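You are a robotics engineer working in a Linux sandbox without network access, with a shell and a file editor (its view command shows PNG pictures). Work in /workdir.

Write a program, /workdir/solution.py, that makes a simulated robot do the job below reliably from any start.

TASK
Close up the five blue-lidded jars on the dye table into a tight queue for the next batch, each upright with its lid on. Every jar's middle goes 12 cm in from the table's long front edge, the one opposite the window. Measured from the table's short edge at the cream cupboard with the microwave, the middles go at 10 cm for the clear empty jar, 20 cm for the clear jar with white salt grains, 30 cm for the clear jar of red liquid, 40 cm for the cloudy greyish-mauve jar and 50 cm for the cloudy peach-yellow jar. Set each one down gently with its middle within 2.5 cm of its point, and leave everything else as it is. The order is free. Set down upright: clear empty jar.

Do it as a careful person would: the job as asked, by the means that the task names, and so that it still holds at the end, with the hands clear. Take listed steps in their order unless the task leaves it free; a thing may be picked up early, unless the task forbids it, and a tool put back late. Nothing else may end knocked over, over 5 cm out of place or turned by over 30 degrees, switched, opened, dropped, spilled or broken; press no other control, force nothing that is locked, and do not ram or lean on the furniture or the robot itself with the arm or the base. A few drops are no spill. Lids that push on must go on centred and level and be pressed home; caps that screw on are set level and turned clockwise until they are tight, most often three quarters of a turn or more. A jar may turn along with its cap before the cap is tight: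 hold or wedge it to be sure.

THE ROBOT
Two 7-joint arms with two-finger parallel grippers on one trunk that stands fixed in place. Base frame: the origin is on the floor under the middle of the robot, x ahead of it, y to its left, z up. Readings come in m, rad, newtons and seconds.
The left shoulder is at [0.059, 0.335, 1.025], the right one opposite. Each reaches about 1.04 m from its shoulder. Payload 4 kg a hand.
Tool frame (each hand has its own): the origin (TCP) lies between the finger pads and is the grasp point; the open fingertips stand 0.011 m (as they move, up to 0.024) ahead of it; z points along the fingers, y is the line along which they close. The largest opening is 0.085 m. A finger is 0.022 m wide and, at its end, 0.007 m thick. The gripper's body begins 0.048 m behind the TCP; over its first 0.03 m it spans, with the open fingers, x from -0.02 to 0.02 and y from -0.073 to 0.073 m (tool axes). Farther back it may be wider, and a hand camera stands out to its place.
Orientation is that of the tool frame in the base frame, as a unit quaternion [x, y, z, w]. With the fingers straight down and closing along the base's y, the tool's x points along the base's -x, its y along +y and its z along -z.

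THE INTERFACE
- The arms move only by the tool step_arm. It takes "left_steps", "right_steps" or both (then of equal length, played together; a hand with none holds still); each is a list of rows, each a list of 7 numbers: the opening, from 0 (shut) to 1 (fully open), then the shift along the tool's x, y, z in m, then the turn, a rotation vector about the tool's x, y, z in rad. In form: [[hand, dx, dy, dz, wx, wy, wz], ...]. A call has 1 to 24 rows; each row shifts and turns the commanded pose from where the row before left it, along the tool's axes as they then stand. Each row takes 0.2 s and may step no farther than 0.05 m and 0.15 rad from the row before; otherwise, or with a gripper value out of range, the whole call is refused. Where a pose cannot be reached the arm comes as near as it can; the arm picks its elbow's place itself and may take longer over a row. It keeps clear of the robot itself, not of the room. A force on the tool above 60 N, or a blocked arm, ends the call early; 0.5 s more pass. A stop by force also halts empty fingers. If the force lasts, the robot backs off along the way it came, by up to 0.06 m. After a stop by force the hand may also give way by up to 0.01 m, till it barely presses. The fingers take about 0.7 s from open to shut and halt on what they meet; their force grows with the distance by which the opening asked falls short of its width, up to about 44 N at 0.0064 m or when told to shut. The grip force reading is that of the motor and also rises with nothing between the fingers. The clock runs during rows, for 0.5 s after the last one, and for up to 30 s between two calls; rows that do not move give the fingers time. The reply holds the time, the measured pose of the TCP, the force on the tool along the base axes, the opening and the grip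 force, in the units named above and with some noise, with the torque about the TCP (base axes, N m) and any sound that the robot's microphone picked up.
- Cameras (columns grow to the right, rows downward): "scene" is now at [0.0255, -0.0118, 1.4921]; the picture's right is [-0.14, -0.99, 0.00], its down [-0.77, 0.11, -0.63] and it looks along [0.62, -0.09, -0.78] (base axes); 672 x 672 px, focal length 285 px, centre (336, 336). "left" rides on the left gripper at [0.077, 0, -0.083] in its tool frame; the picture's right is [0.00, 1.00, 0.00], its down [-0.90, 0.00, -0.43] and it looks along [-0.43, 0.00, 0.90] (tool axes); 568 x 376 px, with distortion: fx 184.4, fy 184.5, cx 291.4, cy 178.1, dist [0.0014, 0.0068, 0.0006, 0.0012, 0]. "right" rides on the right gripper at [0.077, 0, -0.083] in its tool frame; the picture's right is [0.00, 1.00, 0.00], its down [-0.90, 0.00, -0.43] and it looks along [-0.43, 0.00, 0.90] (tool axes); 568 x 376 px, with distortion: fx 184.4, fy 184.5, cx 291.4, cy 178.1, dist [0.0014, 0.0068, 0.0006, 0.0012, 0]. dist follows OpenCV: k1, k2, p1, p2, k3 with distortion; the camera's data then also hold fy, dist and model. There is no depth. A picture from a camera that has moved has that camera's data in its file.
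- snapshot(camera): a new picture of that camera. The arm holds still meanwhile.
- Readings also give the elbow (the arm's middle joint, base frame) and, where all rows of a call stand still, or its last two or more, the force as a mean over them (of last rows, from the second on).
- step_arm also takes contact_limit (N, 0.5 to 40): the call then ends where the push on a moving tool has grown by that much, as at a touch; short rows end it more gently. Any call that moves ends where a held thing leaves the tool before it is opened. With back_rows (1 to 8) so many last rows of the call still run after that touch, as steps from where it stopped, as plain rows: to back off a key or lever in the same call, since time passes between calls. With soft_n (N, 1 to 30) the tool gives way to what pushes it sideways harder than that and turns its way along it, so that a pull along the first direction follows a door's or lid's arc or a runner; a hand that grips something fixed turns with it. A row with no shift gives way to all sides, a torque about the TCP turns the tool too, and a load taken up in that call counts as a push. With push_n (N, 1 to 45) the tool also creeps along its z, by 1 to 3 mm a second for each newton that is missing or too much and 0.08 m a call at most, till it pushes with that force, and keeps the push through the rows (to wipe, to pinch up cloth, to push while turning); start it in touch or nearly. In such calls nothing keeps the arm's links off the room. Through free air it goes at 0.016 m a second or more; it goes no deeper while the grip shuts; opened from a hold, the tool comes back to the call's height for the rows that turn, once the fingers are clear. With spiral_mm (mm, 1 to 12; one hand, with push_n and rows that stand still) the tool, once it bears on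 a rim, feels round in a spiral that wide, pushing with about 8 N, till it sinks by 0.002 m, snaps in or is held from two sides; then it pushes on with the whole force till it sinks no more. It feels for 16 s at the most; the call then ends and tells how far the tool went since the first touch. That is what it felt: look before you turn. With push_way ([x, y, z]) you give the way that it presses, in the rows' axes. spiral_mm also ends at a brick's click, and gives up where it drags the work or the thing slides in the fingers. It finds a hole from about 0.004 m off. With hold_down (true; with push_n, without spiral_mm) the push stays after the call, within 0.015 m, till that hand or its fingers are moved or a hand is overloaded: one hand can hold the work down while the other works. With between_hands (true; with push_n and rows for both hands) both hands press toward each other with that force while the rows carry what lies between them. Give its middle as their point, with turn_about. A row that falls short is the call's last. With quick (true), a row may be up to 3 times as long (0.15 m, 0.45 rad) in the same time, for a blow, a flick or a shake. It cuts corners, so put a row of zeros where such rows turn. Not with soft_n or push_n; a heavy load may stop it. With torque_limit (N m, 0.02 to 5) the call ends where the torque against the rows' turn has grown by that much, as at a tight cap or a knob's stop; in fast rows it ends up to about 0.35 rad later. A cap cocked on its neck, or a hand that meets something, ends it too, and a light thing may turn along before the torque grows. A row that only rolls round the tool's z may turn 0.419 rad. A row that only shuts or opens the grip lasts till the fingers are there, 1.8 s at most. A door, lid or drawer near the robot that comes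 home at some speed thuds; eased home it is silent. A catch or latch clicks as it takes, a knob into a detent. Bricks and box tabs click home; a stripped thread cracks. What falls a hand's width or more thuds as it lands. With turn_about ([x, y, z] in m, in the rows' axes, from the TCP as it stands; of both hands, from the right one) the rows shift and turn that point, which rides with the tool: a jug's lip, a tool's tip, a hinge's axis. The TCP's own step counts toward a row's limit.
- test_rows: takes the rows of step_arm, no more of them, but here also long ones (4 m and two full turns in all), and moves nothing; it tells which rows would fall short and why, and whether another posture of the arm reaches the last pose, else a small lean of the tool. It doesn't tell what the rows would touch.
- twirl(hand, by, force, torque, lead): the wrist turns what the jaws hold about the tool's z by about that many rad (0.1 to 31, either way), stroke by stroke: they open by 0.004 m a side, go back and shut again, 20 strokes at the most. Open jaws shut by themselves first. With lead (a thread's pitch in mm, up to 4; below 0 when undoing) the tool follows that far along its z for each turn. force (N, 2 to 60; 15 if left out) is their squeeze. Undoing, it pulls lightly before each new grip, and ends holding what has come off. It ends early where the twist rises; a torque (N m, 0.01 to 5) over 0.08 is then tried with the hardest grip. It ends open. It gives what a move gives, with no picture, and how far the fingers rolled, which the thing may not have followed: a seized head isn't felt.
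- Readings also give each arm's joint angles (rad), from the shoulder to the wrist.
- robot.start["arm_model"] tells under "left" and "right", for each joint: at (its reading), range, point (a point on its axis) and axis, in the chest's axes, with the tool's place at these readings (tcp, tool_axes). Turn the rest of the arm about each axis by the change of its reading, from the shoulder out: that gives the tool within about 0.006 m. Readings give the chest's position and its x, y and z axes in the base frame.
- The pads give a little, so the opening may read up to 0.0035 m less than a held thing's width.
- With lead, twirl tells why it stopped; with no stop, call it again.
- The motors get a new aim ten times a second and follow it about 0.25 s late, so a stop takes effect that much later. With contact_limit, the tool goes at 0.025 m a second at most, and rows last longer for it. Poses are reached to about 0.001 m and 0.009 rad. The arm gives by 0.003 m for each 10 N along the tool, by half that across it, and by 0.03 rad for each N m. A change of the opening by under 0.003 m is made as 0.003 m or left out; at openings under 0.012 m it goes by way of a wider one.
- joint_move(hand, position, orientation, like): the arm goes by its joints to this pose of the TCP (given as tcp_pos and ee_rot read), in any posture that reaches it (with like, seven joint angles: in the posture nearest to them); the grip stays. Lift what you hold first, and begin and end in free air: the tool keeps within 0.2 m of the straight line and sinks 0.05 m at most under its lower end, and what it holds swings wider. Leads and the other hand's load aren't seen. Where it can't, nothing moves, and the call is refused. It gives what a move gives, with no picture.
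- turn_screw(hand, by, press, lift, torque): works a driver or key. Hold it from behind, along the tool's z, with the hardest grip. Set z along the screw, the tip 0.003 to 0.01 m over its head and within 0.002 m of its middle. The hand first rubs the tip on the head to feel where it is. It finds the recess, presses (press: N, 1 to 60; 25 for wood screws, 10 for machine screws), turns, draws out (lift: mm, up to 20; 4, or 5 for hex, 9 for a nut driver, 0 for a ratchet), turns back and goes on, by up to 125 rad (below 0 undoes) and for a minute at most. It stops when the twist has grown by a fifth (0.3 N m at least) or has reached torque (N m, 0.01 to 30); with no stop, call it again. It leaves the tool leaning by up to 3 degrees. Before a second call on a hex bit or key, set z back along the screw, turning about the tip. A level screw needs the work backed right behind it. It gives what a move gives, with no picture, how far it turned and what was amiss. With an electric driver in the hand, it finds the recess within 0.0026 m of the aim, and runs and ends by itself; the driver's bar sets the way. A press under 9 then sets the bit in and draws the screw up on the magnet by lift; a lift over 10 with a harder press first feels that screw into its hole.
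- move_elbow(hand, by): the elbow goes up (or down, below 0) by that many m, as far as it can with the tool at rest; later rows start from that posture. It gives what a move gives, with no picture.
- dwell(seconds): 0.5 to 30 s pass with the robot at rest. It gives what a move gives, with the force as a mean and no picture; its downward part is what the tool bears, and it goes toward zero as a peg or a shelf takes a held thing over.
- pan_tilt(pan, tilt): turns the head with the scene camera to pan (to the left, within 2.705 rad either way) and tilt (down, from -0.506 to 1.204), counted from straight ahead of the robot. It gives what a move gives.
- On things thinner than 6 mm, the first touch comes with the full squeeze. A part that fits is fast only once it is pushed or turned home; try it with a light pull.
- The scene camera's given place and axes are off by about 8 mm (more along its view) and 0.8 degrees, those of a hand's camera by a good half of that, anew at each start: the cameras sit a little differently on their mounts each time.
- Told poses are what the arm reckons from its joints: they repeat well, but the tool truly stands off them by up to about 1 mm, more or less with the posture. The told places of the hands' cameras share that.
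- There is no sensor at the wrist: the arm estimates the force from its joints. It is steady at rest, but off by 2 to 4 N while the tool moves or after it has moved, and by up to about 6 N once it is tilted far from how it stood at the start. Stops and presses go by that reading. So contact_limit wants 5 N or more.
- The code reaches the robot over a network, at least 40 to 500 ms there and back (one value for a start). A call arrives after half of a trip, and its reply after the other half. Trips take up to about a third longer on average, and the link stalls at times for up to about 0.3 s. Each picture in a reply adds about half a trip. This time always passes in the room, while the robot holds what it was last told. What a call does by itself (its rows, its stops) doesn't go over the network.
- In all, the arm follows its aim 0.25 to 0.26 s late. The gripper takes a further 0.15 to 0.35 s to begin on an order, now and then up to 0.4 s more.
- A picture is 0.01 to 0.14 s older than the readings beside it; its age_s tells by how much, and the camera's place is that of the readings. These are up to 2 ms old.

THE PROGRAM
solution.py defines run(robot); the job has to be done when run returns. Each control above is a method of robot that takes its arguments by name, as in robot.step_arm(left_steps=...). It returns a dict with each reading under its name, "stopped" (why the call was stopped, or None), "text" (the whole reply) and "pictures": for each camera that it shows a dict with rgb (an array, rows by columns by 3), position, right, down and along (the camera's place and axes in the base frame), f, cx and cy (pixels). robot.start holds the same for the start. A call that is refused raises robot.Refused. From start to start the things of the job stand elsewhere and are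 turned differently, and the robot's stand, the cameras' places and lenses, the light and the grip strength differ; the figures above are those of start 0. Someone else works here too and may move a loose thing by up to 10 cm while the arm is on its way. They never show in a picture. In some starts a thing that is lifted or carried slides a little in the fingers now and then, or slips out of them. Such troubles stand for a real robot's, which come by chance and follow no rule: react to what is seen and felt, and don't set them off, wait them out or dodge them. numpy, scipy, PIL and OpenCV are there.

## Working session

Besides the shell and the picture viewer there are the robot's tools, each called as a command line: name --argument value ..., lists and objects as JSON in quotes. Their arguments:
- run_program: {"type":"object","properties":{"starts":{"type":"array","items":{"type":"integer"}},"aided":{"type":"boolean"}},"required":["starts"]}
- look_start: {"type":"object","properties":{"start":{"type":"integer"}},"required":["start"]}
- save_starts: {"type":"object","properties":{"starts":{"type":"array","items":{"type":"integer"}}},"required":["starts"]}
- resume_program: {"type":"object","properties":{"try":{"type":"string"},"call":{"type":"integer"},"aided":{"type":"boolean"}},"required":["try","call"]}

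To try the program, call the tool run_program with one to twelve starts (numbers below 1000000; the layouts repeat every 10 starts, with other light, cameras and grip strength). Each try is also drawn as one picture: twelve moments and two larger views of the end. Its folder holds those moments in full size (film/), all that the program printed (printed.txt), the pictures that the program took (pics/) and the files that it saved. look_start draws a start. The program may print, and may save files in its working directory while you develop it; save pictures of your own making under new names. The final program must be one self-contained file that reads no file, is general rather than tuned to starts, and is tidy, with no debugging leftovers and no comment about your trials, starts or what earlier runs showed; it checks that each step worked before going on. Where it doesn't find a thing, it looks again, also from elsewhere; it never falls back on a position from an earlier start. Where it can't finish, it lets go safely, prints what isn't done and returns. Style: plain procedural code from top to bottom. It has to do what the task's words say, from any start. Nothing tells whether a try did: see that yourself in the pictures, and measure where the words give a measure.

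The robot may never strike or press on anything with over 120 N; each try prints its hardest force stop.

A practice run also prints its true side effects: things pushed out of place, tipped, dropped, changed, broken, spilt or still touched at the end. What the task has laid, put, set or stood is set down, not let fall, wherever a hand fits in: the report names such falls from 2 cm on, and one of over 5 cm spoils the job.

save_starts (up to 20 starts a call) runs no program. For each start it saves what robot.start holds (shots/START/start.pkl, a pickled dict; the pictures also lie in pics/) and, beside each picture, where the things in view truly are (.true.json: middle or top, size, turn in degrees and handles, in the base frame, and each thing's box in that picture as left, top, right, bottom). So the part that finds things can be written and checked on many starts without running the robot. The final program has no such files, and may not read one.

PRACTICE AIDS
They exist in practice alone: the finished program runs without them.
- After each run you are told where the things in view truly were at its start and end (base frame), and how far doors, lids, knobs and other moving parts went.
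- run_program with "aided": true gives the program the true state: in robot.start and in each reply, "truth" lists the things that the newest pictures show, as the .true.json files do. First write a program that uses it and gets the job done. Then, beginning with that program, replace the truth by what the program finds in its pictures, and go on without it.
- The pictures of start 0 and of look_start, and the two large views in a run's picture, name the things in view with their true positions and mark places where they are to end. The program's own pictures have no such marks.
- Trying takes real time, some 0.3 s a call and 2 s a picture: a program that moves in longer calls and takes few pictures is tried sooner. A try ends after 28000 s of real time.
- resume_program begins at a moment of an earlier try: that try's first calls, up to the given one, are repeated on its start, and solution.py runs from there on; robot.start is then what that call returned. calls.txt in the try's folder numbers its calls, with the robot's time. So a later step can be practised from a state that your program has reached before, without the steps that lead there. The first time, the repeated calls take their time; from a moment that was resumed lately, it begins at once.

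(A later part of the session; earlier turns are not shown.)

```bash
cd /workdir && sed -n 420,760p solution.py
```

```text
    """Distance to the nearest thing that is not a jar, for each voxel over the table."""
    for place in places:
        near = np.linalg.norm(points[:, :2] - place, axis=1) < LID_RADIUS + 0.012
        points = points[~(near & (points[:, 2] < JAR_HEIGHT + 0.04))]
    points = points[KDTree(points[:, :2]).query_ball_point(points[:, :2], 0.035, return_length=True) >= 8]
    tops = np.zeros(ROOM_SHAPE[:2], np.float32)
    i, j = np.clip(np.round((points - ROOM_ORIGIN) / ROOM_VOXEL).astype(int)[:, :2], 0,
                   np.subtract(tops.shape, 1)).T
    np.maximum.at(tops, (i, j), points[:, 2])
    # A bottle shows mainly by its nozzle and cap, which are slimmer than its body.
    wider = cv2.dilate(np.where(tops > 0.19, tops, 0), cv2.getStructuringElement(cv2.MORPH_ELLIPSE, (9, 9)))
    tops = np.maximum(tops, wider)
    solid = (ROOM_VOXEL * np.arange(ROOM_SHAPE[2]) <= tops[..., None]) & (tops[..., None] > 0)
    if not solid.any():
        return np.ones(ROOM_SHAPE, np.float32)
    return (ndimage.distance_transform_edt(~solid) * ROOM_VOXEL).astype(np.float32)


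# ---------------------------------------------------------------- the hand's shape and reach

PITCH = np.radians(25)
GRASP_HEIGHT = 0.058
GRASP_SHORT = 0.008
ENTRY = 0.045
CARRY_LIFT = 0.012
WRIST_BEHIND = 0.31


def tool_axes(yaw, pitch=PITCH):
    """The tool's axes with the fingers heading `yaw`, dipped by `pitch`, the camera on top."""
    z = np.array([np.cos(yaw) * np.cos(pitch), np.sin(yaw) * np.cos(pitch), -np.sin(pitch)])
    y = np.array([np.sin(yaw), -np.cos(yaw), 0.0])
    return np.column_stack([np.cross(y, z), y, z])


def grasp_pose(stance, height, back=0.0, up=0.0):
    """The tool's pose for a stance (x and y of the jar, yaw of the hand), drawn back and raised."""
    x, y, yaw = stance
    axes = tool_axes(yaw)
    position = [x - GRASP_SHORT * np.cos(yaw), y - GRASP_SHORT * np.sin(yaw), height + GRASP_HEIGHT + up]
    return position - back * axes[:, 2], axes


def hand_spheres(opening, back, up):
    """Spheres (x, y, z, radius) that fill the hand, for a jar at the origin and no yaw."""
    half, ahead = opening / 2, 0.28 * (0.085 - opening)
    spheres = [(0, 0, z, 0.041) for z in np.arange(-0.095, -0.26, -0.025)]
    spheres += [(0, 0, -0.28, 0.05), (0, 0, -WRIST_BEHIND, 0.058), (0.085, 0, -0.1, 0.025)]
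    for side in (-1, 1):
        spheres.append((0.06, side * 0.03, -0.15, 0.025))
        for edge in (-1, 1):
            spheres += [(edge * 0.005, side * (half + 0.006), z + ahead, 0.007) for z in (0.004, -0.01, -0.024)]
            spheres += [(edge * 0.008, side * (half + 0.021), z + ahead, 0.01) for z in (-0.044, -0.058)]
            spheres += [(edge * 0.008, side * (0.04 + half / 2), z, 0.01) for z in (-0.072, -0.088)]
    spheres = np.array(spheres)
    position, axes = grasp_pose((0, 0, 0), 0, back, up)
    return np.column_stack([position + spheres[:, :3] @ axes.T, spheres[:, 3]])


CARRYING = np.vstack([hand_spheres(0.0675, 0, CARRY_LIFT / 2),
                      (0, 0, 0.09, LID_RADIUS), (0, 0, 0.04, 0.033)])
REACHING_IN = np.vstack([hand_spheres(0.085, back, 0) for back in np.linspace(0, ENTRY, 5)]
                        + [hand_spheres(0.085, ENTRY, up) for up in np.arange(0.012, 0.16, 0.012)])


def sphere_centres(spheres, stances):
    x, y, yaw = np.asarray(stances, np.float32).T[:, :, None]
    ahead, aside = spheres[:, :2].astype(np.float32).T
    cos, sin = np.cos(yaw), np.sin(yaw)
    return x + ahead * cos - aside * sin, y + ahead * sin + aside * cos


def gap_to_things(room, spheres, stances):
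    x, y = sphere_centres(spheres, stances)
    index = [(c - o) / ROOM_VOXEL for c, o in zip((x, y, np.broadcast_to(spheres[:, 2], x.shape)), ROOM_ORIGIN)]
    return (ndimage.map_coordinates(room, index, order=1, mode="nearest") - spheres[:, 3]).min(1)


def gap_to_jar(place, spheres, stances):
    x, y = sphere_centres(spheres, stances)
    out = np.hypot(x - np.float32(place[0]), y - np.float32(place[1]))
    z, radius = spheres[:, 2:].astype(np.float32).T
    neck = JAR_HEIGHT - LID_HEIGHT
    off_lid = np.maximum(np.maximum(z - JAR_HEIGHT, neck - z), 0)
    to_lid = np.hypot(np.maximum(out - LID_RADIUS, 0), off_lid)
    to_wall = np.where(z < neck, out - FOOT_RADIUS - (NECK_RADIUS - FOOT_RADIUS) * z / neck, 1)
    return (np.minimum(to_lid, to_wall) - radius).min(1)


def gap_to_reach(world, hand, stances):
    """How far the wrist is from the ends of its reach, scaled to weigh like a gap."""
    position, axes = grasp_pose((0, 0, 0), world["table"]["height"])
    wrist = position - WRIST_BEHIND * axes[:, 2]
    x, y = (c[:, 0] for c in sphere_centres(wrist[None], stances))
    shoulder = world["shoulders"][hand]
    span = np.sqrt((x - shoulder[0]) ** 2 + (y - shoulder[1]) ** 2 + (wrist[2] - shoulder[2]) ** 2)
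    across = y * np.sign(shoulder[1]) + 0.2
    return np.min([span - 0.275, 0.7 - span, x - 0.24, across], 0) / 3


def gap(world, hand, spheres, stances, others):
    gaps = [gap_to_things(world["room"], spheres, stances), gap_to_reach(world, hand, stances)]
    return np.min(gaps + [gap_to_jar(place, spheres, stances) for place in others], 0)


def tightness(gaps, least):
    """A cost that grows as a gap closes and is infinite under the least one allowed."""
    return np.where(gaps < least, np.inf, (np.maximum(0.025 - gaps, 0) / 0.01) ** 2)


# ---------------------------------------------------------------- planning

STEP = 0.01
YAWS = np.radians(np.arange(-75, 76, 15))
AT_GOAL = 0.012
MOVE_COST = 0.5
USUAL_COST = 0.72


def stance_grid(world):
    """All stances over the table's front part, the links between them and their fixed gaps."""
    table = world["table"]
    inward, along, yaw = np.meshgrid(np.arange(3, 50) * STEP, np.arange(3, 100) * STEP, YAWS, indexing="ij")
    places = table["corner"] + np.column_stack([inward.ravel(), -along.ravel()]) @ table["axes"]
    stances = np.column_stack([places, yaw.ravel()])
    number = np.pad(np.arange(len(stances)).reshape(yaw.shape), 1, mode="edge")
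    moves = [(i, j, 0) for i in (-1, 0, 1) for j in (-1, 0, 1) if i or j] + [(0, 0, -1), (0, 0, 1)]
    links = np.stack([np.roll(number, move, (0, 1, 2))[1:-1, 1:-1, 1:-1].ravel() for move in moves], 1)
    over_table = np.minimum(inward, along).ravel() - 0.02
    things = np.minimum(gap_to_things(world["room"], CARRYING, stances), over_table)
    return {"stances": stances, "links": links.astype(np.int32),
            "lengths": STEP * np.linalg.norm(np.multiply(moves, [1, 1, 2]), axis=1), "jar gaps": {},
            "gaps": {hand: np.minimum(things, gap_to_reach(world, hand, stances)) for hand in HANDS}}


def docks(world, hand, place, others, least):
    """The grid's stances round a place, and what it costs to reach in or draw back at each."""
    stances = world["grid"]["stances"]
    nodes = np.nonzero(np.linalg.norm(stances[:, :2] - place, axis=1) < 0.95 * STEP)[0]
    exact = np.column_stack([np.tile(place, (len(nodes), 1)), stances[nodes, 2]])
    cost = 0.08 * tightness(gap(world, hand, REACHING_IN, exact, others), least) + 0.04 * exact[:, 2] ** 2
    failures = sum(np.all(np.abs(exact - stance) < [0.015, 0.015, 0.3], 1) for stance in world["failed at"][hand])
    cost += 0.3 * np.maximum(failures - 1, 0)
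    return nodes, cost + 3 * np.linalg.norm(stances[nodes, :2] - place, axis=1)


def plan_carry(world, hand, start, end, others, least):
    """The cheapest way to take a jar from start to end among the others: (cost, stances) or None."""
    grid = world["grid"]
    if any(np.linalg.norm(end - place) < 2 * LID_RADIUS + least for place in others):
        return None
    sources, entering = docks(world, hand, start, others, least)
    targets, leaving = docks(world, hand, end, others, least)
    if not (np.isfinite(entering).any() and np.isfinite(leaving).any()):
        return None
    gaps = grid["gaps"][hand]
    for place in others:
        key = tuple(np.round(place, 3))
        if key not in grid["jar gaps"]:
            grid["jar gaps"][key] = gap_to_jar(place, CARRYING, grid["stances"]).astype(np.float32)
        gaps = np.minimum(gaps, grid["jar gaps"][key])
    toll = 0.5 + tightness(gaps, least)
    count, degree = grid["links"].shape
    graph = sparse.csr_matrix((
        np.r_[(toll[grid["links"]] * grid["lengths"]).ravel(), entering + STEP * toll[sources]],
        np.r_[grid["links"].ravel(), sources],
        np.r_[np.arange(count + 1) * degree, count * degree + len(sources)]), (count + 1, count + 1))
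    costs, previous = dijkstra(graph, indices=count, return_predecessors=True, limit=20)
    totals = costs[targets] + leaving
    if not np.isfinite(totals.min()):
        return None
    nodes = [targets[totals.argmin()]]
    while previous[nodes[-1]] != count:
        nodes.append(previous[nodes[-1]])
    path = grid["stances"][nodes[::-1]]
    path = np.vstack([np.r_[start, path[0, 2]], path, np.r_[end, path[-1, 2]]])
    path[1:-1] = ndimage.gaussian_filter1d(path, 1.2, axis=0, mode="nearest")[1:-1]
    if gap(world, hand, CARRYING, path, others).min() < least - 0.003:
        return None
    return totals.min(), path


def parking_places(world, jars):
    """A few free places, well away from the queue and from the jars, to put a jar aside."""
    stances = world["grid"]["stances"]
    places = stances[:, :2]
    room = np.maximum(*world["grid"]["gaps"].values())
    taken = np.array(list(jars.values()) + list(world["goals"].values()))
    apart = np.linalg.norm(places[:, None] - taken, axis=2).min(1)
    score = np.where(room > 0.025, np.minimum(apart, 0.2), 0) - 0.2 * (places - taken[-1]) @ world["table"]["axes"][0]
    score[(apart < 0.1) | (room < 0.025)] = -np.inf
    chosen = []
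    while len(chosen) < 5 and np.isfinite(score.max()):
        chosen.append(places[score.argmax()])
        score[np.linalg.norm(places - chosen[-1], axis=1) < 0.12] = -np.inf
    return chosen


def misplaced(world, jars):
    return [kind for kind, place in jars.items() if np.linalg.norm(place - world["goals"][kind]) > AT_GOAL]


def plan_moves(world, least, budget):
    """Search for the moves that bring every jar to its goal, putting some aside first if need be.

    Returns the moves (kind, hand, stances) and whether they do the whole job.
    """
    ticket = itertools.count()
    queue = [(0.0, next(ticket), 0.0, world["jars"], [], None)]
    parking = parking_places(world, world["jars"])
    expanded, best = set(), (len(misplaced(world, world["jars"])), [])
    while queue and budget > 0:
        _, _, cost, jars, moves, untried = heapq.heappop(queue)
        if untried is not None:
            kind, end = untried
            others = [place for other, place in jars.items() if other != kind]
            after = dict(jars, **{kind: end})
            for hand in HANDS:
                carry = plan_carry(world, hand, jars[kind], end, others, least)
                if carry is not None:
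                    total = cost + MOVE_COST + carry[0]
                    heapq.heappush(queue, (total + USUAL_COST * len(misplaced(world, after)), next(ticket),
                                           total, after, moves + [(kind, hand, carry[1])], None))
                    budget -= 1
            budget -= 0.2
            continue
        todo = misplaced(world, jars)
        arrangement = tuple(np.round(list(jars.values()), 3).ravel())
        if not todo:
            return moves, True
        if arrangement in expanded:
            continue
        expanded.add(arrangement)
        if len(todo) < best[0]:
            best = len(todo), moves
        for kind in jars:
            ends = [] if any(move[0] == kind for move in moves) else list(parking)
            for end in ends + [world["goals"][kind]] * (kind in todo):
                left = len(misplaced(world, dict(jars, **{kind: end})))
                heapq.heappush(queue, (cost + USUAL_COST * (left + 1), next(ticket), cost, jars, moves, (kind, end)))
    return best[1], False


def plan_job(world):
    """Moves with room to spare if there are any, or else tighter ones, or a part of the job."""
    for least in (0.012, 0.006, 0.0):
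        moves, whole = plan_moves(world, least, 900)
        if whole:
            break
    return moves


# ---------------------------------------------------------------- moving the arms

OPEN = 1.0
LOOSE = 0.93
GRIP = 0.66
# Height over the shoulders at which the hands pass over everything on the table.
HIGH = 0.105


def other_hand(hand):
    return "right" if hand == "left" else "left"


def tool_pose(world, hand):
    reading = world["reading"]
    return np.array(reading[f"{hand}_tcp_pos"]), Rotation.from_quat(reading[f"{hand}_ee_rot"]).as_matrix()


def is_at(world, hand, pose):
    position, axes = tool_pose(world, hand)
    return (np.linalg.norm(position - pose[0]) < 0.005
            and Rotation.from_matrix(axes.T @ pose[1]).magnitude() < 0.04)


def rows_through(pose, poses, opening, stride, swivel=0.1):
    """Rows that lead from one pose through the others, at most `stride` and `swivel` in each."""
    rows = []
    for (position, axes), (target, target_axes) in zip([pose] + poses, poses):
        turn = Rotation.from_matrix(axes.T @ target_axes).as_rotvec()
        count = int(max(np.linalg.norm(target - position) / stride, np.linalg.norm(turn) / swivel)) + 1
        for _ in range(count):
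            rows.append([opening] + (np.r_[(target - position) @ axes, turn] / count).tolist())
            axes = axes @ Rotation.from_rotvec(turn / count).as_matrix()
    return rows


def travel(robot, world, routes, opening=OPEN, stride=0.04, **limits):
    """Lead each hand through its poses. Returns whether they arrived unhindered."""
    rows = {hand: rows_through(tool_pose(world, hand), poses, opening, stride) for hand, poses in routes.items()}
    count = max(map(len, rows.values()))
    for hand in rows:
        rows[hand] += [[opening] + [0.0] * 6] * (count - len(rows[hand]))
    for first in range(0, count, 24):
        steps = {f"{hand}_steps": rows[hand][first:first + 24] for hand in rows}
        try:
            world["reading"] = robot.step_arm(**steps, **limits)
        except robot.Refused:
            return False
        if world["reading"]["stopped"]:
            return False
    return all(is_at(world, hand, poses[-1]) for hand, poses in routes.items())


def shifted(world, hand, shift):
    """The route that moves a hand by so much from where it is."""
    position, axes = tool_pose(world, hand)
    return {hand: [(position + shift, axes)]}


def upright_posture(robot, hand, pose):
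    """Joint angles that put the tool at this pose with the elbow up and the wrist unwound."""
    model = robot.start["arm_model"][hand]
    target = pose[0] - robot.start["chest position"]

    def misfit(angles):
        position, axes = np.array(model["tcp"]), np.transpose(model["tool_axes"])
        for point, axis, change in reversed(list(zip(model["point"], model["axis"], angles - model["at"]))):
            turn = Rotation.from_rotvec(np.multiply(axis, change)).as_matrix()
            position, axes = point + turn @ (position - point), turn @ axes
        return np.r_[4 * (position - target), Rotation.from_matrix(axes.T @ pose[1]).as_rotvec(), angles[2]]

    # A level hand bends up from the forearm, a steep one bends down.
    bend = np.sign(np.arcsin(-pose[1][2, 2]) - np.pi / 4)
    wrist = target - WRIST_BEHIND * pose[1][:, 2] - model["point"][1]
    heading = np.arctan2(wrist[1], wrist[0]) * model["axis"][0][2]
    limits = np.array([2.8, 2.1, 2.8, 2.5, 2.1, 2.0, 2.1])
    fits = [least_squares(misfit, [np.clip(heading, -2, 2), 0.3, 0, 1.7, roll, bend, -roll], bounds=(-limits, limits))
            for roll in (0, -1.5, 1.5)]
    return min(fits, key=lambda fit: fit.cost + 1e-4 * np.sum((fit.x[4:] - [0, 3 * bend, 0]) ** 2)).x


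def raise_hand(robot, world, hand):
    """Raise an empty hand straight up unless it is high already. Returns whether it is high."""
    shoulder_height = world["shoulders"][hand][2]
    rise_by = shoulder_height + HIGH - tool_pose(world, hand)[0][2]
    if rise_by > 0.03:
        travel(robot, world, shifted(world, hand, [0, 0, rise_by]), stride=0.03)
    return tool_pose(world, hand)[0][2] > shoulder_height
```

```bash
cd /workdir && sed -n 760,1060p solution.py; cp solution.py dev/final_018.py
```

```text
def swing(robot, world, hand, pose):
    """Take an empty hand up and over to a high pose, by its joints or else along a line."""
    if is_at(world, hand, pose):
        return True
    if not raise_hand(robot, world, hand):
        return False
    target = {"position": pose[0].tolist(), "orientation": Rotation.from_matrix(pose[1]).as_quat().tolist(),
              "like": upright_posture(robot, hand, pose).tolist()}
    for _ in range(2):
        try:
            world["reading"] = robot.joint_move(hand=hand, **target)
            break
        except robot.Refused:
            travel(robot, world, {hand: [pose]})
    return is_at(world, hand, pose)


def set_fingers(robot, world, hand, opening):
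    """Open or shut the fingers and wait for them."""
    world["reading"] = robot.step_arm(**{f"{hand}_steps": [[opening] + [0.0] * 6] * 5})


# ---------------------------------------------------------------- surveying the table

# Per row of pictures: reach ahead, height below HIGH, outward yaw and pitch of the hands.
SURVEY_ROWS = [(0.47, 0.0, 0, 63), (0.55, 0.08, -10, 42), (0.67, 0.0, -20, 60)]
SURVEY_COLUMNS = {"left": (0.32, 0.16, 0.0), "right": (-0.16, -0.32, -0.48)}
SURVEY_SHIFTS = [(0.0, 0.0), (0.02, 0.06), (-0.02, -0.06), (0.03, -0.03)]


def high_pose(world, hand, x, y, below, outward, pitch):
    shoulder = world["shoulders"][hand]
    return (np.array([x, y, shoulder[2] + HIGH - below]),
            tool_axes(np.radians(outward) * np.sign(shoulder[1]), np.radians(pitch)))


def stand_aside(robot, world, hand):
    """Put a hand out of the other's way, where its camera overlooks the table."""
    side = np.sign(world["shoulders"][hand][1])
    return swing(robot, world, hand, high_pose(world, hand, 0.42, 0.54 * side, 0.0, -35, 32))


def look(robot, world, hand):
    view = make_view(hand, robot.snapshot(camera=hand)["pictures"][hand])
    return remounted(view, world["mounts"][hand]) if "mounts" in world else view


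def take_pictures(robot, world, shift):
    """Sweep both hands over the table in three rows and return their cameras' views."""
    views = []
    for row, (x, below, outward, pitch) in enumerate(SURVEY_ROWS):
        for column in (2, 1, 0) if row % 2 else (0, 1, 2):
            poses = {hand: high_pose(world, hand, x + shift[0], SURVEY_COLUMNS[hand][column] + shift[1],
                                     below, outward, pitch) for hand in HANDS}
            if views:
                travel(robot, world, {hand: [poses[hand]] for hand in HANDS})
            elif not all(swing(robot, world, hand, poses[hand]) for hand in world["last used first"]):
                return []
            views += [look(robot, world, hand) for hand in HANDS]
    return views


def measure_table(world, views):
    """Calibrate the cameras on the lids and find the table and the goals. Returns the mended views."""
    level = rough_lid_level(views)
    groups = [] if level is None else group_sightings(views, level)[:len(QUEUE)]
    if len(groups) < 3:
        return []
    mounts, level, _ = calibrate(views, groups, level)
    views = [remounted(view, mounts[view["camera"]]) for view in views]
    table = find_table(views, level - JAR_HEIGHT)
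    if table is None:
        return []
    goals = {kind: on_table(table, QUEUE_DEPTH, along) for kind, along in QUEUE.items()}
    world.update(mounts=mounts, level=level, table=table, goals=goals)
    return views


def survey(robot, world, shifts):
    """Find the table and the jars, looking again from elsewhere while anything is unclear.

    Returns the views in which all jars were found, or None.
    """
    for shift in shifts:
        last_chance = shift == shifts[-1]
        views = take_pictures(robot, world, shift)
        if "table" not in world:
            views = measure_table(world, views)
        groups = group_sightings(views, world["level"]) if views else []
        if len(groups) < len(QUEUE) or (len(groups) > len(QUEUE) and not last_chance):
            print("The table and its five lids are not plain to see; looking again.")
            continue
        places = np.array([np.median([lid["top"][:2] for _, lid in group], 0) for group in groups[:len(QUEUE)]])
        jars, doubtful = name_jars(views, places, world["table"]["height"], world["jars"])
        if doubtful and not last_chance:
            print(f"Unsure of the {', '.join(doubtful)} jars; looking again.")
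            continue
        world["jars"] = jars
        return views
    return None


def off_sight(view, point, others):
    """How far the others lie from the camera's line of sight through this point."""
    ray = point - view["position"]
    return np.linalg.norm(np.cross(others - view["position"], ray), axis=-1) / np.linalg.norm(ray)


def all_as_known(world, views, held=None):
    """Whether every lid in these views is that of a known jar or the one held at this place."""
    tops = np.array([np.r_[place, world["level"]] for place in world["jars"].values()])
    for view in views:
        for lid in find_lids(view, world["level"]):
            if held is not None and off_sight(view, lid["top"], held) < LID_RADIUS:
                continue
            allowed = 0.008 + 0.014 * np.linalg.norm(lid["top"] - view["position"])
            if off_sight(view, lid["top"], tops).min() > allowed:
                print("A jar is not where it was.")
                return False
    return True


# ---------------------------------------------------------------- moving one jar

HOVER = 0.23
SLIGHT_LEAN = np.radians(5)


def within_reach(robot, world, hand, stances):
    """Whether the arm, from where it hovers, can follow the whole move."""
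    height = world["table"]["height"]
    picked = stances[np.unique(np.linspace(0, len(stances) - 1, 18).astype(int))]
    poses = [grasp_pose(stances[0], height, ENTRY)] + [grasp_pose(stance, height) for stance in picked]
    poses += [grasp_pose(stances[-1], height, ENTRY, up) for up in (0, HOVER)]
    answer = robot.test_rows(**{f"{hand}_steps": rows_through(tool_pose(world, hand), poses, OPEN, 1, np.pi)})
    return f"{hand} hand would fall short" not in answer


def reach_in(robot, world, kind, hand, yaw):
    """Bring the open fingers round the jar, checking at each step that all stands as it stood."""
    height = world["table"]["height"]
    for back, up in ((ENTRY, HOVER), (ENTRY, 0.11), (ENTRY, 0.05), (ENTRY, 0), (0, 0)):
        pose = grasp_pose(np.r_[world["jars"][kind], yaw], height, back, up)
        world["reached in"] = back < ENTRY
        if not (is_at(world, hand, pose) or travel(robot, world, {hand: [pose]}, stride=0.02)):
            return False
        views = [look(robot, world, camera) for camera in (other_hand(hand), hand)]
        lid = standing_lid(views[1], world["jars"][kind], world["level"])
        if not all_as_known(world, views):
            return False
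        if lid is None and up == HOVER:
            continue
        if lid is None or np.linalg.norm(lid["top"][:2] - world["jars"][kind]) > 0.008:
            print(f"The {kind} jar is not where it was.")
            return False
        world["jars"][kind], world["near scale"] = lid["top"][:2], lid["scale"]
    return True


def jar_in_hand(robot, world, hand):
    """Look at the jar between the fingers. Returns how it sits there, or None."""
    view = look(robot, world, hand)
    position, axes = tool_pose(world, hand)
    heading = axes[:2, 2] / np.linalg.norm(axes[:2, 2])
    seat = position + np.r_[GRASP_SHORT * heading, JAR_HEIGHT - GRASP_HEIGHT]
    for ahead, down in ((0, 0), (0.008, 0.012), (-0.012, 0.012)):
        lid = fit_leaning_lid(view, seat + np.r_[ahead * heading, -down])
        if lid is not None and np.linalg.norm(lid[0] - seat) < 0.03:
            top = view["position"] + world["near scale"] * (lid[0] - view["position"])
            lean = np.linalg.norm(lid[1])
            foot = top - Rotation.from_rotvec(lid[1]).apply([0, 0, JAR_HEIGHT])
            return {"view": view, "top": top, "place": foot[:2] if lean > SLIGHT_LEAN else top[:2],
                    "above": foot[2] - FOOT_RADIUS * np.sin(lean) - world["table"]["height"],
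                    "slid": lean > SLIGHT_LEAN or np.linalg.norm(top - seat) > 0.008}
    return None


def holds_jar(world, hand):
    return 0.059 < world["reading"][f"{hand}_gripper_width"] < 0.079


def set_down(robot, world, hand):
    """Lower the held jar slowly until it stands on the table."""
    for attempt in range(3):
        if not holds_jar(world, hand):
            return
        jar = jar_in_hand(robot, world, hand)
        above = jar["above"] if jar else tool_pose(world, hand)[0][2] - world["table"]["height"] - GRASP_HEIGHT
        if above < (0.002 if attempt else 0.0):
            return
        travel(robot, world, shifted(world, hand, [0, 0, -above - 0.002]), GRIP, stride=0.003, contact_limit=6)


def grip_anew(robot, world, hand, yaw):
    """Stand a jar that has slid on the table, take it properly and lift it again."""
    set_down(robot, world, hand)
    set_fingers(robot, world, hand, LOOSE)
    jar = jar_in_hand(robot, world, hand)
    if jar is None:
        return False
    pose = grasp_pose(np.r_[jar["place"], yaw], world["table"]["height"])
    if not travel(robot, world, {hand: [pose]}, LOOSE, stride=0.006):
        return False
    set_fingers(robot, world, hand, GRIP)
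    return holds_jar(world, hand) and travel(robot, world, shifted(world, hand, [0, 0, CARRY_LIFT]), GRIP)


def carry(robot, world, kind, hand, stances):
    """Carry the gripped jar just over the table, checking it and its way after each stretch."""
    for stretch in [stances[:1]] + np.array_split(stances[1:], len(stances) // 9 + 1):
        poses = [grasp_pose(stance, world["table"]["height"], up=CARRY_LIFT) for stance in stretch]
        arrived = travel(robot, world, {hand: poses}, GRIP, stride=0.016)
        jar = jar_in_hand(robot, world, hand)
        if arrived and jar and jar["slid"]:
            print(f"The {kind} jar has slid; gripping it anew.")
            jar = grip_anew(robot, world, hand, stretch[-1, 2]) and jar_in_hand(robot, world, hand)
        if not (arrived and jar and holds_jar(world, hand)):
            print(f"The {kind} jar is not safely held.")
            return False
        world["jars"][kind] = jar["place"]
        if not all_as_known(world, [jar["view"], look(robot, world, other_hand(hand))], jar["top"]):
            return False
    offset = stances[-1, :2] - jar["place"]
    return np.linalg.norm(offset) < 0.003 or travel(robot, world, shifted(world, hand, np.r_[offset, 0]), GRIP, 0.01)


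def withdraw(robot, world, kind, hand):
    """Open the hand and draw it back from the jar. Returns whether the jar is then seen standing free."""
    set_fingers(robot, world, hand, OPEN)
    jar = jar_in_hand(robot, world, hand)
    free = travel(robot, world, shifted(world, hand, -ENTRY * tool_pose(world, hand)[1][:, 2]), stride=0.015)
    lid = jar and standing_lid(look(robot, world, hand), jar["place"], world["level"])
    if lid:
        world["jars"][kind] = lid["top"][:2]
    return free and bool(lid)


def move_jar(robot, world, kind, hand, stances):
    """Make one planned move. Returns whether it went as planned; the hand ends open and raised."""
    hover = grasp_pose(stances[0], world["table"]["height"], ENTRY, HOVER)
    ready = stand_aside(robot, world, other_hand(hand)) and swing(robot, world, hand, hover)
    world["last used first"] = hand, other_hand(hand)
    if not (ready and within_reach(robot, world, hand, stances)):
        print(f"The {hand} arm cannot make the move with the {kind} jar.")
        return False
    carried = False
    if reach_in(robot, world, kind, hand, stances[0, 2]):
        set_fingers(robot, world, hand, GRIP)
        if holds_jar(world, hand):
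            stances = np.vstack([np.r_[world["jars"][kind], stances[0, 2]], stances[1:]])
            carried = carry(robot, world, kind, hand, stances)
            set_down(robot, world, hand)
    standing = world["reached in"] and withdraw(robot, world, kind, hand)
    raised = raise_hand(robot, world, hand)
    return carried and standing and raised and np.linalg.norm(world["jars"][kind] - stances[-1, :2]) < AT_GOAL


# ---------------------------------------------------------------- the job

ROUNDS = 15


def stand_back(robot, world):
    """Take both hands well away. Returns whether the jars still stand where they are known to."""
    for hand in world["last used first"]:
        stand_aside(robot, world, hand)
    return bool(world["jars"]) and all_as_known(world, [look(robot, world, hand) for hand in HANDS])


def run(robot):
    chest = np.array(robot.start["chest position"])
    world = {"reading": robot.start, "jars": {}, "last used first": HANDS, "failed at": {hand: [] for hand in HANDS},
             "shoulders": {hand: chest + robot.start["arm_model"][hand]["point"][1] for hand in HANDS}}
    shifts = SURVEY_SHIFTS
    for _ in range(ROUNDS):
        views = survey(robot, world, shifts)
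        if views is None:
            break
        if not misplaced(world, world["jars"]):
            if stand_back(robot, world):
                print("All five jars stand in the queue.")
                return
            continue
        world["room"] = free_room(standing_points(views, world["table"]), world["jars"].values())
        world["grid"] = stance_grid(world)
        moves = plan_job(world)
        if not moves:
            print("Found no clear way to move a jar; looking again from elsewhere.")
            shifts = shifts[1:]
        for kind, hand, stances in moves:
            if not move_jar(robot, world, kind, hand, stances):
                world["failed at"][hand] += [stances[0], stances[-1]]
                break

    stand_back(robot, world)
    if views is None:
        print("Could not make out the table, the five jars or a way to move them.")
    left = misplaced(world, world["jars"]) if world["jars"] else QUEUE
    print("Not done, as far as last seen:", ", ".join(f"the {kind} jar" for kind in left) or "the last check")
```

run_program --starts '[111110,222221,314152,271823,161804,414215,732056,577217,693148,302589,866023,918276]'

```text
start 111110: the program ran to its end; ended at 378 s after 292 calls; force stops 0; side effects: none; picture: runs/018_start111110/film.png
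truly, at the start (base frame, m): empty dye jar middle [0.824, 0.333, 0.846], turned -155.0 degrees; dyeing area top [0.91, -0.14, 0.8], turned -90.0 degrees; salt jar middle [0.789, -0.072, 0.846], turned -68.0 degrees; washed scarlet jar middle [0.787, 0.157, 0.846], turned -96.0 degrees; fuchsia dye jar middle [0.671, -0.136, 0.846], turned 135.0 degrees; lemon yellow dye jar middle [0.644, -0.255, 0.846], turned -176.0 degrees; jar lid middle [0.644, -0.255, 0.888], turned -176.0 degrees; jar lid middle [0.671, -0.136, 0.888], turned 135.0 degrees; jar lid middle [0.789, -0.072, 0.888], turned -68.0 degrees; nozzle cap middle [0.806, -0.337, 0.982], turned -90.0 degrees; yellow dye bottle middle [0.802, -0.267, 0.885], turned -90.0 degrees; fuchsia dye bottle middle [0.806, -0.337, 0.885], turned -90.0 degrees; turquoise dye bottle middle [0.86, -0.295, 0.885], turned -90.0 degrees; round dye tub middle [0.696, -0.501, 0.846], turned -80.0 degrees; pink cloth bundle middle [0.696, -0.502, 0.834]
truly, at the end (base frame, m): empty dye jar middle [0.66, 0.279, 0.846], turned -155.0 degrees; dyeing area top [0.91, -0.14, 0.8], turned -90.0 degrees; salt jar middle [0.655, 0.18, 0.846], turned 22.0 degrees; washed scarlet jar middle [0.656, 0.08, 0.846], turned -82.0 degrees; fuchsia dye jar middle [0.658, -0.023, 0.846], turned 179.0 degrees; lemon yellow dye jar middle [0.657, -0.122, 0.846], turned -176.0 degrees; round dye tub middle [0.696, -0.501, 0.846], turned -80.0 degrees; pink cloth bundle middle [0.696, -0.502, 0.834]; jar lid middle [0.66, 0.279, 0.888], turned -155.0 degrees
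All five jars stand in the queue.

start 222221: the program ran to its end; ended at 388 s after 308 calls; force stops 0; side effects: none; picture: runs/018_start222221/film.png
truly, at the start (base frame, m): empty dye jar middle [0.784, 0.185, 0.846], turned -9.0 degrees; dyeing area top [0.86, -0.19, 0.8], turned -90.0 degrees; salt jar middle [0.77, -0.223, 0.846], turned -90.0 degrees; washed scarlet jar middle [0.759, -0.074, 0.846], turned 141.0 degrees; fuchsia dye jar middle [0.641, -0.293, 0.846], turned 93.0 degrees; lemon yellow dye jar middle [0.601, -0.413, 0.846], turned -90.0 degrees; jar lid middle [0.641, -0.293, 0.888], turned 93.0 degrees; jar lid middle [0.601, -0.413, 0.888], turned -90.0 degrees; jar lid middle [0.77, -0.223, 0.888], turned -90.0 degrees; yellow dye bottle middle [0.752, -0.317, 0.885], turned -90.0 degrees; jar lid middle [0.759, -0.074, 0.888], turned 141.0 degrees; fuchsia dye bottle middle [0.756, -0.387, 0.885], turned -90.0 degrees; turquoise dye bottle middle [0.81, -0.345, 0.885], turned -90.0 degrees; round dye tub middle [0.646, -0.551, 0.846], turned -80.0 degrees; pink cloth bundle middle [0.646, -0.552, 0.834]; stained mixing cup middle [0.866, -0.113, 0.841], turned -90.0 degrees
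truly, at the end (base frame, m): empty dye jar middle [0.61, 0.228, 0.846], turned -8.0 degrees; dyeing area top [0.86, -0.19, 0.8], turned -90.0 degrees; salt jar middle [0.61, 0.127, 0.846], turned -16.0 degrees; washed scarlet jar middle [0.608, 0.028, 0.846], turned -173.0 degrees; fuchsia dye jar middle [0.61, -0.073, 0.846], turned 168.0 degrees; lemon yellow dye jar middle [0.61, -0.173, 0.846], turned -1.0 degrees; round dye tub middle [0.646, -0.551, 0.846], turned -80.0 degrees; pink cloth bundle middle [0.646, -0.552, 0.834]; red nozzle tip middle [0.756, -0.387, 1.003], turned -90.0 degrees; nozzle cap middle [0.756, -0.387, 0.982], turned -90.0 degrees; red nozzle tip middle [0.752, -0.317, 1.003], turned -90.0 degrees; nozzle cap middle [0.752, -0.317, 0.982], turned -90.0 degrees; jar lid middle [0.61, 0.228, 0.888], turned -8.0 degrees; fuchsia dye bottle middle [0.756, -0.387, 0.885], turned -90.0 degrees
All five jars stand in the queue.

start 314152: the program ran to its end; ended at 331 s after 259 calls; force stops 0; side effects: none; picture: runs/018_start314152/film.png
truly, at the start (base frame, m): empty dye jar middle [0.807, 0.282, 0.846], turned -142.0 degrees; dyeing area top [0.91, -0.09, 0.8], turned -90.0 degrees; salt jar middle [0.82, -0.104, 0.846], turned -90.0 degrees; washed scarlet jar middle [0.816, 0.117, 0.846], turned -179.0 degrees; fuchsia dye jar middle [0.678, -0.136, 0.846], turned -16.0 degrees; lemon yellow dye jar middle [0.651, -0.295, 0.846], turned -90.0 degrees; jar lid middle [0.651, -0.295, 0.888], turned -90.0 degrees; jar lid middle [0.678, -0.136, 0.888], turned -16.0 degrees; nozzle cap middle [0.802, -0.217, 0.982], turned -90.0 degrees; yellow dye bottle middle [0.802, -0.217, 0.885], turned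 -90.0 degrees; fuchsia dye bottle middle [0.806, -0.287, 0.885], turned -90.0 degrees; jar lid middle [0.82, -0.104, 0.888], turned -90.0 degrees; nozzle cap middle [0.86, -0.246, 0.982], turned -90.0 degrees; round dye tub middle [0.696, -0.451, 0.846], turned -80.0 degrees; pink cloth bundle middle [0.696, -0.452, 0.834]; turquoise dye bottle middle [0.86, -0.245, 0.885], turned -90.0 degrees
truly, at the end (base frame, m): empty dye jar middle [0.66, 0.33, 0.846], turned -142.0 degrees; dyeing area top [0.91, -0.09, 0.8], turned -90.0 degrees; salt jar middle [0.655, 0.232, 0.846], turned 2.0 degrees; washed scarlet jar middle [0.658, 0.133, 0.846], turned -179.0 degrees; fuchsia dye jar middle [0.659, 0.032, 0.846], turned 2.0 degrees; lemon yellow dye jar middle [0.659, -0.069, 0.846], turned -30.0 degrees; jar lid middle [0.66, 0.33, 0.888], turned -142.0 degrees; round dye tub middle [0.696, -0.451, 0.846], turned -80.0 degrees; pink cloth bundle middle [0.696, -0.452, 0.834]
All five jars stand in the queue.

start 271823: the program ran to its end; ended at 442 s after 310 calls; force stops 0; side effects: none; picture: runs/018_start271823/film.png
truly, at the start (base frame, m): empty dye jar middle [0.88, 0.317, 0.846], turned -90.0 degrees; dyeing area top [0.96, -0.14, 0.8], turned -90.0 degrees; salt jar middle [0.874, -0.061, 0.846], turned 169.0 degrees; washed scarlet jar middle [0.851, 0.217, 0.846], turned 104.0 degrees; fuchsia dye jar middle [0.752, -0.104, 0.846], turned 83.0 degrees; lemon yellow dye jar middle [0.755, -0.221, 0.846], turned 84.0 degrees; jar lid middle [0.752, -0.104, 0.888], turned 83.0 degrees; jar lid middle [0.755, -0.221, 0.888], turned 84.0 degrees; jar lid middle [0.851, 0.217, 0.888], turned 104.0 degrees; jar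 lid middle [0.88, 0.317, 0.888], turned -90.0 degrees; nozzle cap middle [0.852, -0.267, 0.982], turned -90.0 degrees
truly, at the end (base frame, m): empty dye jar middle [0.708, 0.281, 0.846], turned -91.0 degrees; dyeing area top [0.96, -0.14, 0.8], turned -90.0 degrees; salt jar middle [0.709, 0.183, 0.846], turned 153.0 degrees; washed scarlet jar middle [0.707, 0.081, 0.846], turned 102.0 degrees; fuchsia dye jar middle [0.707, -0.018, 0.846], turned 64.0 degrees; lemon yellow dye jar middle [0.706, -0.116, 0.846], turned 81.0 degrees; round dye tub middle [0.746, -0.501, 0.846], turned -80.0 degrees; pink cloth bundle middle [0.746, -0.502, 0.834]
The peach jar has slid; gripping it anew.
The peach jar has slid; gripping it anew.
All five jars stand in the queue.

start 161804: the program ran to its end; ended at 368 s after 309 calls; force stops 0; side effects: none; picture: runs/018_start161804/film.png
truly, at the start (base frame, m): empty dye jar middle [0.782, 0.305, 0.846], turned -43.0 degrees; dyeing area top [0.91, -0.14, 0.8], turned -90.0 degrees; salt jar middle [0.809, -0.051, 0.846], turned 7.0 degrees; washed scarlet jar middle [0.797, 0.104, 0.846], turned -147.0 degrees; fuchsia dye jar middle [0.708, -0.109, 0.846], turned -2.0 degrees; lemon yellow dye jar middle [0.669, -0.241, 0.846], turned -177.0 degrees; jar lid middle [0.669, -0.241, 0.888], turned -177.0 degrees; jar lid middle [0.708, -0.109, 0.888], turned -2.0 degrees; jar lid middle [0.782, 0.305, 0.888], turned -43.0 degrees; yellow dye bottle middle [0.802, -0.267, 0.885], turned -90.0 degrees; nozzle cap middle [0.806, -0.337, 0.982], turned -90.0 degrees; jar lid middle [0.809, -0.051, 0.888], turned 7.0 degrees; jar lid middle [0.797, 0.104, 0.888], turned -147.0 degrees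; fuchsia dye bottle middle [0.806, -0.337, 0.885], turned -90.0 degrees; turquoise dye bottle middle [0.86, -0.295, 0.885], turned -90.0 degrees; round dye tub middle [0.696, -0.501, 0.846], turned -80.0 degrees
truly, at the end (base frame, m): empty dye jar middle [0.658, 0.28, 0.846], turned -39.0 degrees; dyeing area top [0.91, -0.14, 0.8], turned -90.0 degrees; salt jar middle [0.655, 0.178, 0.846], turned 98.0 degrees; washed scarlet jar middle [0.656, 0.076, 0.846], turned -123.0 degrees; fuchsia dye jar middle [0.659, -0.021, 0.846], turned 43.0 degrees; lemon yellow dye jar middle [0.658, -0.123, 0.846], turned -176.0 degrees; round dye tub middle [0.696, -0.501, 0.846], turned -80.0 degrees; pink cloth bundle middle [0.696, -0.502, 0.834]; jar lid middle [0.658, 0.28, 0.888], turned -39.0 degrees
The red jar has slid; gripping it anew.
The peach jar has slid; gripping it anew.
All five jars stand in the queue.

start 414215: the program ran to its end; ended at 437 s after 295 calls; force stops 0; side effects: none; picture: runs/018_start414215/film.png
truly, at the start (base frame, m): empty dye jar middle [0.847, 0.217, 0.846], turned 135.0 degrees; dyeing area top [0.91, -0.14, 0.8], turned -90.0 degrees; salt jar middle [0.883, -0.123, 0.846], turned -78.0 degrees; washed scarlet jar middle [0.856, 0.06, 0.846], turned -169.0 degrees; fuchsia dye jar middle [0.717, -0.161, 0.846], turned 100.0 degrees; lemon yellow dye jar middle [0.706, -0.281, 0.846], turned -129.0 degrees; jar lid middle [0.717, -0.161, 0.888], turned 100.0 degrees; jar lid middle [0.706, -0.281, 0.888], turned -129.0 degrees; nozzle cap middle [0.802, -0.267, 0.982], turned -90.0 degrees; nozzle cap middle [0.806, -0.337, 0.982], turned -90.0 degrees; yellow dye bottle middle [0.802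, -0.267, 0.885], turned -90.0 degrees; red nozzle tip middle [0.86, -0.296, 1.003], turned -90.0 degrees; nozzle cap middle [0.86, -0.296, 0.982], turned -90.0 degrees; fuchsia dye bottle middle [0.806, -0.337, 0.885], turned -90.0 degrees; jar lid middle [0.847, 0.217, 0.888], turned 135.0 degrees; turquoise dye bottle middle [0.86, -0.295, 0.885], turned -90.0 degrees
truly, at the end (base frame, m): empty dye jar middle [0.659, 0.276, 0.846], turned 135.0 degrees; dyeing area top [0.91, -0.14, 0.8], turned -90.0 degrees; salt jar middle [0.659, 0.178, 0.846], turned -46.0 degrees; washed scarlet jar middle [0.661, 0.078, 0.846], turned -168.0 degrees; fuchsia dye jar middle [0.66, -0.023, 0.846], turned 85.0 degrees; lemon yellow dye jar middle [0.661, -0.123, 0.846], turned -128.0 degrees; round dye tub middle [0.696, -0.501, 0.846], turned -80.0 degrees; pink cloth bundle middle [0.696, -0.502, 0.834]; jar lid middle [0.659, 0.276, 0.888], turned 135.0 degrees
The salt jar has slid; gripping it anew.
All five jars stand in the queue.

start 732056: the program ran to its end; ended at 316 s after 253 calls; force stops 0; side effects: none; picture: runs/018_start732056/film.png
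truly, at the start (base frame, m): empty dye jar middle [0.801, 0.28, 0.846], turned 148.0 degrees; dyeing area top [0.91, -0.14, 0.8], turned -90.0 degrees; salt jar middle [0.836, -0.145, 0.846], turned 71.0 degrees; washed scarlet jar middle [0.794, 0.071, 0.846], turned 80.0 degrees; fuchsia dye jar middle [0.676, -0.184, 0.846], turned 48.0 degrees; lemon yellow dye jar middle [0.651, -0.339, 0.846], turned -90.0 degrees; jar lid middle [0.676, -0.184, 0.888], turned 48.0 degrees; jar lid middle [0.651, -0.339, 0.888], turned -90.0 degrees; nozzle cap middle [0.802, -0.267, 0.982], turned -90.0 degrees; nozzle cap middle [0.806, -0.336, 0.982], turned -90.0 degrees; yellow dye bottle middle [0.802, -0.267, 0.885], turned -90.0 degrees
truly, at the end (base frame, m): empty dye jar middle [0.66, 0.279, 0.846], turned 148.0 degrees; dyeing area top [0.91, -0.14, 0.8], turned -90.0 degrees; salt jar middle [0.656, 0.178, 0.846], turned 144.0 degrees; washed scarlet jar middle [0.661, 0.079, 0.846], turned 79.0 degrees; fuchsia dye jar middle [0.661, -0.02, 0.846], turned 63.0 degrees; lemon yellow dye jar middle [0.66, -0.122, 0.846], turned -30.0 degrees; round dye tub middle [0.696, -0.501, 0.846], turned -80.0 degrees; pink cloth bundle middle [0.696, -0.502, 0.834]; jar lid middle [0.66, 0.279, 0.888], turned 148.0 degrees
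All five jars stand in the queue.

start 577217: the program ran to its end; ended at 317 s after 286 calls; force stops 0; side effects: none; picture: runs/018_start577217/film.png
truly, at the start (base frame, m): empty dye jar middle [0.757, 0.264, 0.846], turned -159.0 degrees; dyeing area top [0.91, -0.19, 0.8], turned -90.0 degrees; salt jar middle [0.776, -0.176, 0.846], turned 94.0 degrees; washed scarlet jar middle [0.782, 0.074, 0.846], turned -65.0 degrees; fuchsia dye jar middle [0.641, -0.192, 0.846], turned 107.0 degrees; lemon yellow dye jar middle [0.625, -0.374, 0.846], turned 141.0 degrees; jar lid middle [0.641, -0.192, 0.888], turned 107.0 degrees; jar lid middle [0.625, -0.374, 0.888], turned 141.0 degrees; jar lid middle [0.776, -0.176, 0.888], turned 94.0 degrees; nozzle cap middle [0.802, -0.317, 0.982], turned -90.0 degrees; nozzle cap middle [0.806, -0.387, 0.982], turned -90.0 degrees
truly, at the end (base frame, m): empty dye jar middle [0.66, 0.23, 0.846], turned -160.0 degrees; dyeing area top [0.91, -0.19, 0.8], turned -90.0 degrees; salt jar middle [0.659, 0.131, 0.846], turned 124.0 degrees; washed scarlet jar middle [0.658, 0.03, 0.846], turned -96.0 degrees; fuchsia dye jar middle [0.659, -0.069, 0.846], turned 165.0 degrees; lemon yellow dye jar middle [0.66, -0.17, 0.846], turned 141.0 degrees; round dye tub middle [0.696, -0.551, 0.846], turned -80.0 degrees; pink cloth bundle middle [0.696, -0.552, 0.834]; red nozzle tip middle [0.806, -0.387, 1.003], turned -90.0 degrees; nozzle cap middle [0.806, -0.387, 0.982], turned -90.0 degrees
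All five jars stand in the queue.

start 693148: the program ran to its end; ended at 337 s after 252 calls; force stops 0; side effects: none; picture: runs/018_start693148/film.png
truly, at the start (base frame, m): empty dye jar middle [0.831, 0.232, 0.846], turned -133.0 degrees; dyeing area top [0.91, -0.19, 0.8], turned -90.0 degrees; salt jar middle [0.827, -0.157, 0.846], turned 103.0 degrees; washed scarlet jar middle [0.8, 0.056, 0.846], turned -90.0 degrees; fuchsia dye jar middle [0.686, -0.21, 0.846], turned 46.0 degrees; lemon yellow dye jar middle [0.663, -0.389, 0.846], turned -178.0 degrees; jar lid middle [0.686, -0.21, 0.888], turned 46.0 degrees; jar lid middle [0.663, -0.389, 0.888], turned -178.0 degrees; nozzle cap middle [0.802, -0.317, 0.982], turned -90.0 degrees; red nozzle tip middle [0.806, -0.387, 1.003], turned -90.0 degrees; nozzle cap middle [0.806, -0.387, 0.982], turned -90.0 degrees; yellow dye bottle middle [0.802, -0.317, 0.885], turned -90.0 degrees; fuchsia dye bottle middle [0.806, -0.387, 0.885], turned -90.0 degrees; nozzle cap middle [0.86, -0.346, 0.982], turned -90.0 degrees; jar lid middle [0.827, -0.157, 0.888], turned 103.0 degrees; round dye tub middle [0.696, -0.551, 0.846], turned -80.0 degrees
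truly, at the end (base frame, m): empty dye jar middle [0.66, 0.23, 0.846], turned -133.0 degrees; dyeing area top [0.91, -0.19, 0.8], turned -90.0 degrees; salt jar middle [0.659, 0.13, 0.846], turned 178.0 degrees; washed scarlet jar middle [0.659, 0.031, 0.846], turned -90.0 degrees; fuchsia dye jar middle [0.658, -0.07, 0.846], turned 47.0 degrees; lemon yellow dye jar middle [0.66, -0.17, 0.846], turned -118.0 degrees; round dye tub middle [0.696, -0.551, 0.846], turned -80.0 degrees; pink cloth bundle middle [0.696, -0.552, 0.834]; red nozzle tip middle [0.806, -0.387, 1.003], turned -90.0 degrees; nozzle cap middle [0.806, -0.387, 0.982], turned -90.0 degrees
All five jars stand in the queue.

start 302589: the program ran to its end; ended at 397 s after 251 calls; force stops 0; side effects: none; picture: runs/018_start302589/film.png
truly, at the start (base frame, m): empty dye jar middle [0.809, 0.238, 0.846], turned -77.0 degrees; dyeing area top [0.91, -0.19, 0.8], turned -90.0 degrees; salt jar middle [0.839, -0.141, 0.846], turned -149.0 degrees; washed scarlet jar middle [0.803, 0.094, 0.846], turned -116.0 degrees; fuchsia dye jar middle [0.664, -0.17, 0.846], turned 164.0 degrees; lemon yellow dye jar middle [0.707, -0.336, 0.846], turned -78.0 degrees; jar lid middle [0.664, -0.17, 0.888], turned 164.0 degrees; jar lid middle [0.707, -0.336, 0.888], turned -78.0 degrees; red nozzle tip middle [0.806, -0.387, 1.003], turned -90.0 degrees; nozzle cap middle [0.806, -0.387, 0.982], turned -90.0 degrees; yellow dye bottle middle [0.802, -0.317, 0.885], turned -90.0 degrees; jar lid middle [0.839, -0.141, 0.888], turned -149.0 degrees; fuchsia dye bottle middle [0.806, -0.387, 0.885], turned -90.0 degrees; turquoise dye bottle middle [0.86, -0.345, 0.885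], turned -90.0 degrees; round dye tub middle [0.696, -0.551, 0.846], turned -80.0 degrees; pink cloth bundle middle [0.696, -0.552, 0.834]
truly, at the end (base frame, m): empty dye jar middle [0.659, 0.225, 0.846], turned -76.0 degrees; dyeing area top [0.91, -0.19, 0.8], turned -90.0 degrees; salt jar middle [0.656, 0.124, 0.846], turned -74.0 degrees; washed scarlet jar middle [0.655, 0.026, 0.846], turned -146.0 degrees; fuchsia dye jar middle [0.657, -0.074, 0.846], turned 164.0 degrees; lemon yellow dye jar middle [0.658, -0.173, 0.846], turned -78.0 degrees; round dye tub middle [0.696, -0.551, 0.846], turned -80.0 degrees; pink cloth bundle middle [0.696, -0.552, 0.834]; red nozzle tip middle [0.806, -0.387, 1.003], turned -90.0 degrees; nozzle cap middle [0.806, -0.387, 0.982], turned -90.0 degrees
All five jars stand in the queue.

start 866023: the program ran to its end; ended at 453 s after 329 calls; force stops 0; side effects: none; picture: runs/018_start866023/film.png
truly, at the start (base frame, m): empty dye jar middle [0.88, 0.317, 0.846], turned -90.0 degrees; dyeing area top [0.96, -0.14, 0.8], turned -90.0 degrees; salt jar middle [0.874, -0.061, 0.846], turned 169.0 degrees; washed scarlet jar middle [0.851, 0.217, 0.846], turned 104.0 degrees; fuchsia dye jar middle [0.752, -0.104, 0.846], turned 83.0 degrees; lemon yellow dye jar middle [0.755, -0.221, 0.846], turned 84.0 degrees; jar lid middle [0.755, -0.221, 0.888], turned 84.0 degrees; jar lid middle [0.752, -0.104, 0.888], turned 83.0 degrees; yellow dye bottle middle [0.852, -0.267, 0.885], turned -90.0 degrees; fuchsia dye bottle middle [0.856, -0.336, 0.885], turned -90.0 degrees; jar lid middle [0.874, -0.061, 0.888], turned 169.0 degrees; round dye tub middle [0.746, -0.501, 0.846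], turned -80.0 degrees; pink cloth bundle middle [0.746, -0.502, 0.834]; turquoise dye bottle middle [0.91, -0.295, 0.885], turned -90.0 degrees
truly, at the end (base frame, m): empty dye jar middle [0.708, 0.279, 0.846], turned -89.0 degrees; dyeing area top [0.96, -0.14, 0.8], turned -90.0 degrees; salt jar middle [0.709, 0.179, 0.846], turned -155.0 degrees; washed scarlet jar middle [0.709, 0.079, 0.846], turned 106.0 degrees; fuchsia dye jar middle [0.71, -0.022, 0.846], turned 83.0 degrees; lemon yellow dye jar middle [0.708, -0.122, 0.846], turned 83.0 degrees; round dye tub middle [0.746, -0.501, 0.846], turned -80.0 degrees; pink cloth bundle middle [0.746, -0.502, 0.834]
The salt jar has slid; gripping it anew.
All five jars stand in the queue.

start 918276: the program ran to its end; ended at 323 s after 252 calls; force stops 0; side effects: none; picture: runs/018_start918276/film.png
truly, at the start (base frame, m): empty dye jar middle [0.801, 0.28, 0.846], turned 148.0 degrees; dyeing area top [0.91, -0.14, 0.8], turned -90.0 degrees; salt jar middle [0.836, -0.145, 0.846], turned 70.0 degrees; washed scarlet jar middle [0.794, 0.071, 0.846], turned 80.0 degrees; fuchsia dye jar middle [0.676, -0.184, 0.846], turned 48.0 degrees; lemon yellow dye jar middle [0.651, -0.339, 0.846], turned -90.0 degrees; jar lid middle [0.676, -0.184, 0.888], turned 48.0 degrees; jar lid middle [0.651, -0.339, 0.888], turned -90.0 degrees; nozzle cap middle [0.802, -0.267, 0.982], turned -90.0 degrees; red nozzle tip middle [0.806, -0.337, 1.003], turned -90.0 degrees; nozzle cap middle [0.806, -0.337, 0.982], turned -90.0 degrees; yellow dye bottle middle [0.802, -0.267, 0.885], turned -90.0 degrees; fuchsia dye bottle middle [0.806, -0.337, 0.885], turned -90.0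 degrees; nozzle cap middle [0.86, -0.296, 0.982], turned -90.0 degrees; jar lid middle [0.836, -0.145, 0.888], turned 70.0 degrees; round dye tub middle [0.696, -0.501, 0.846], turned -80.0 degrees
truly, at the end (base frame, m): empty dye jar middle [0.659, 0.281, 0.846], turned 149.0 degrees; dyeing area top [0.91, -0.14, 0.8], turned -90.0 degrees; salt jar middle [0.66, 0.18, 0.846], turned 146.0 degrees; washed scarlet jar middle [0.659, 0.08, 0.846], turned 80.0 degrees; fuchsia dye jar middle [0.659, -0.019, 0.846], turned 63.0 degrees; lemon yellow dye jar middle [0.659, -0.119, 0.846], turned -30.0 degrees; round dye tub middle [0.696, -0.501, 0.846], turned -80.0 degrees; pink cloth bundle middle [0.696, -0.502, 0.834]; jar lid middle [0.659, 0.281, 0.888], turned 149.0 degrees
All five jars stand in the queue.
```

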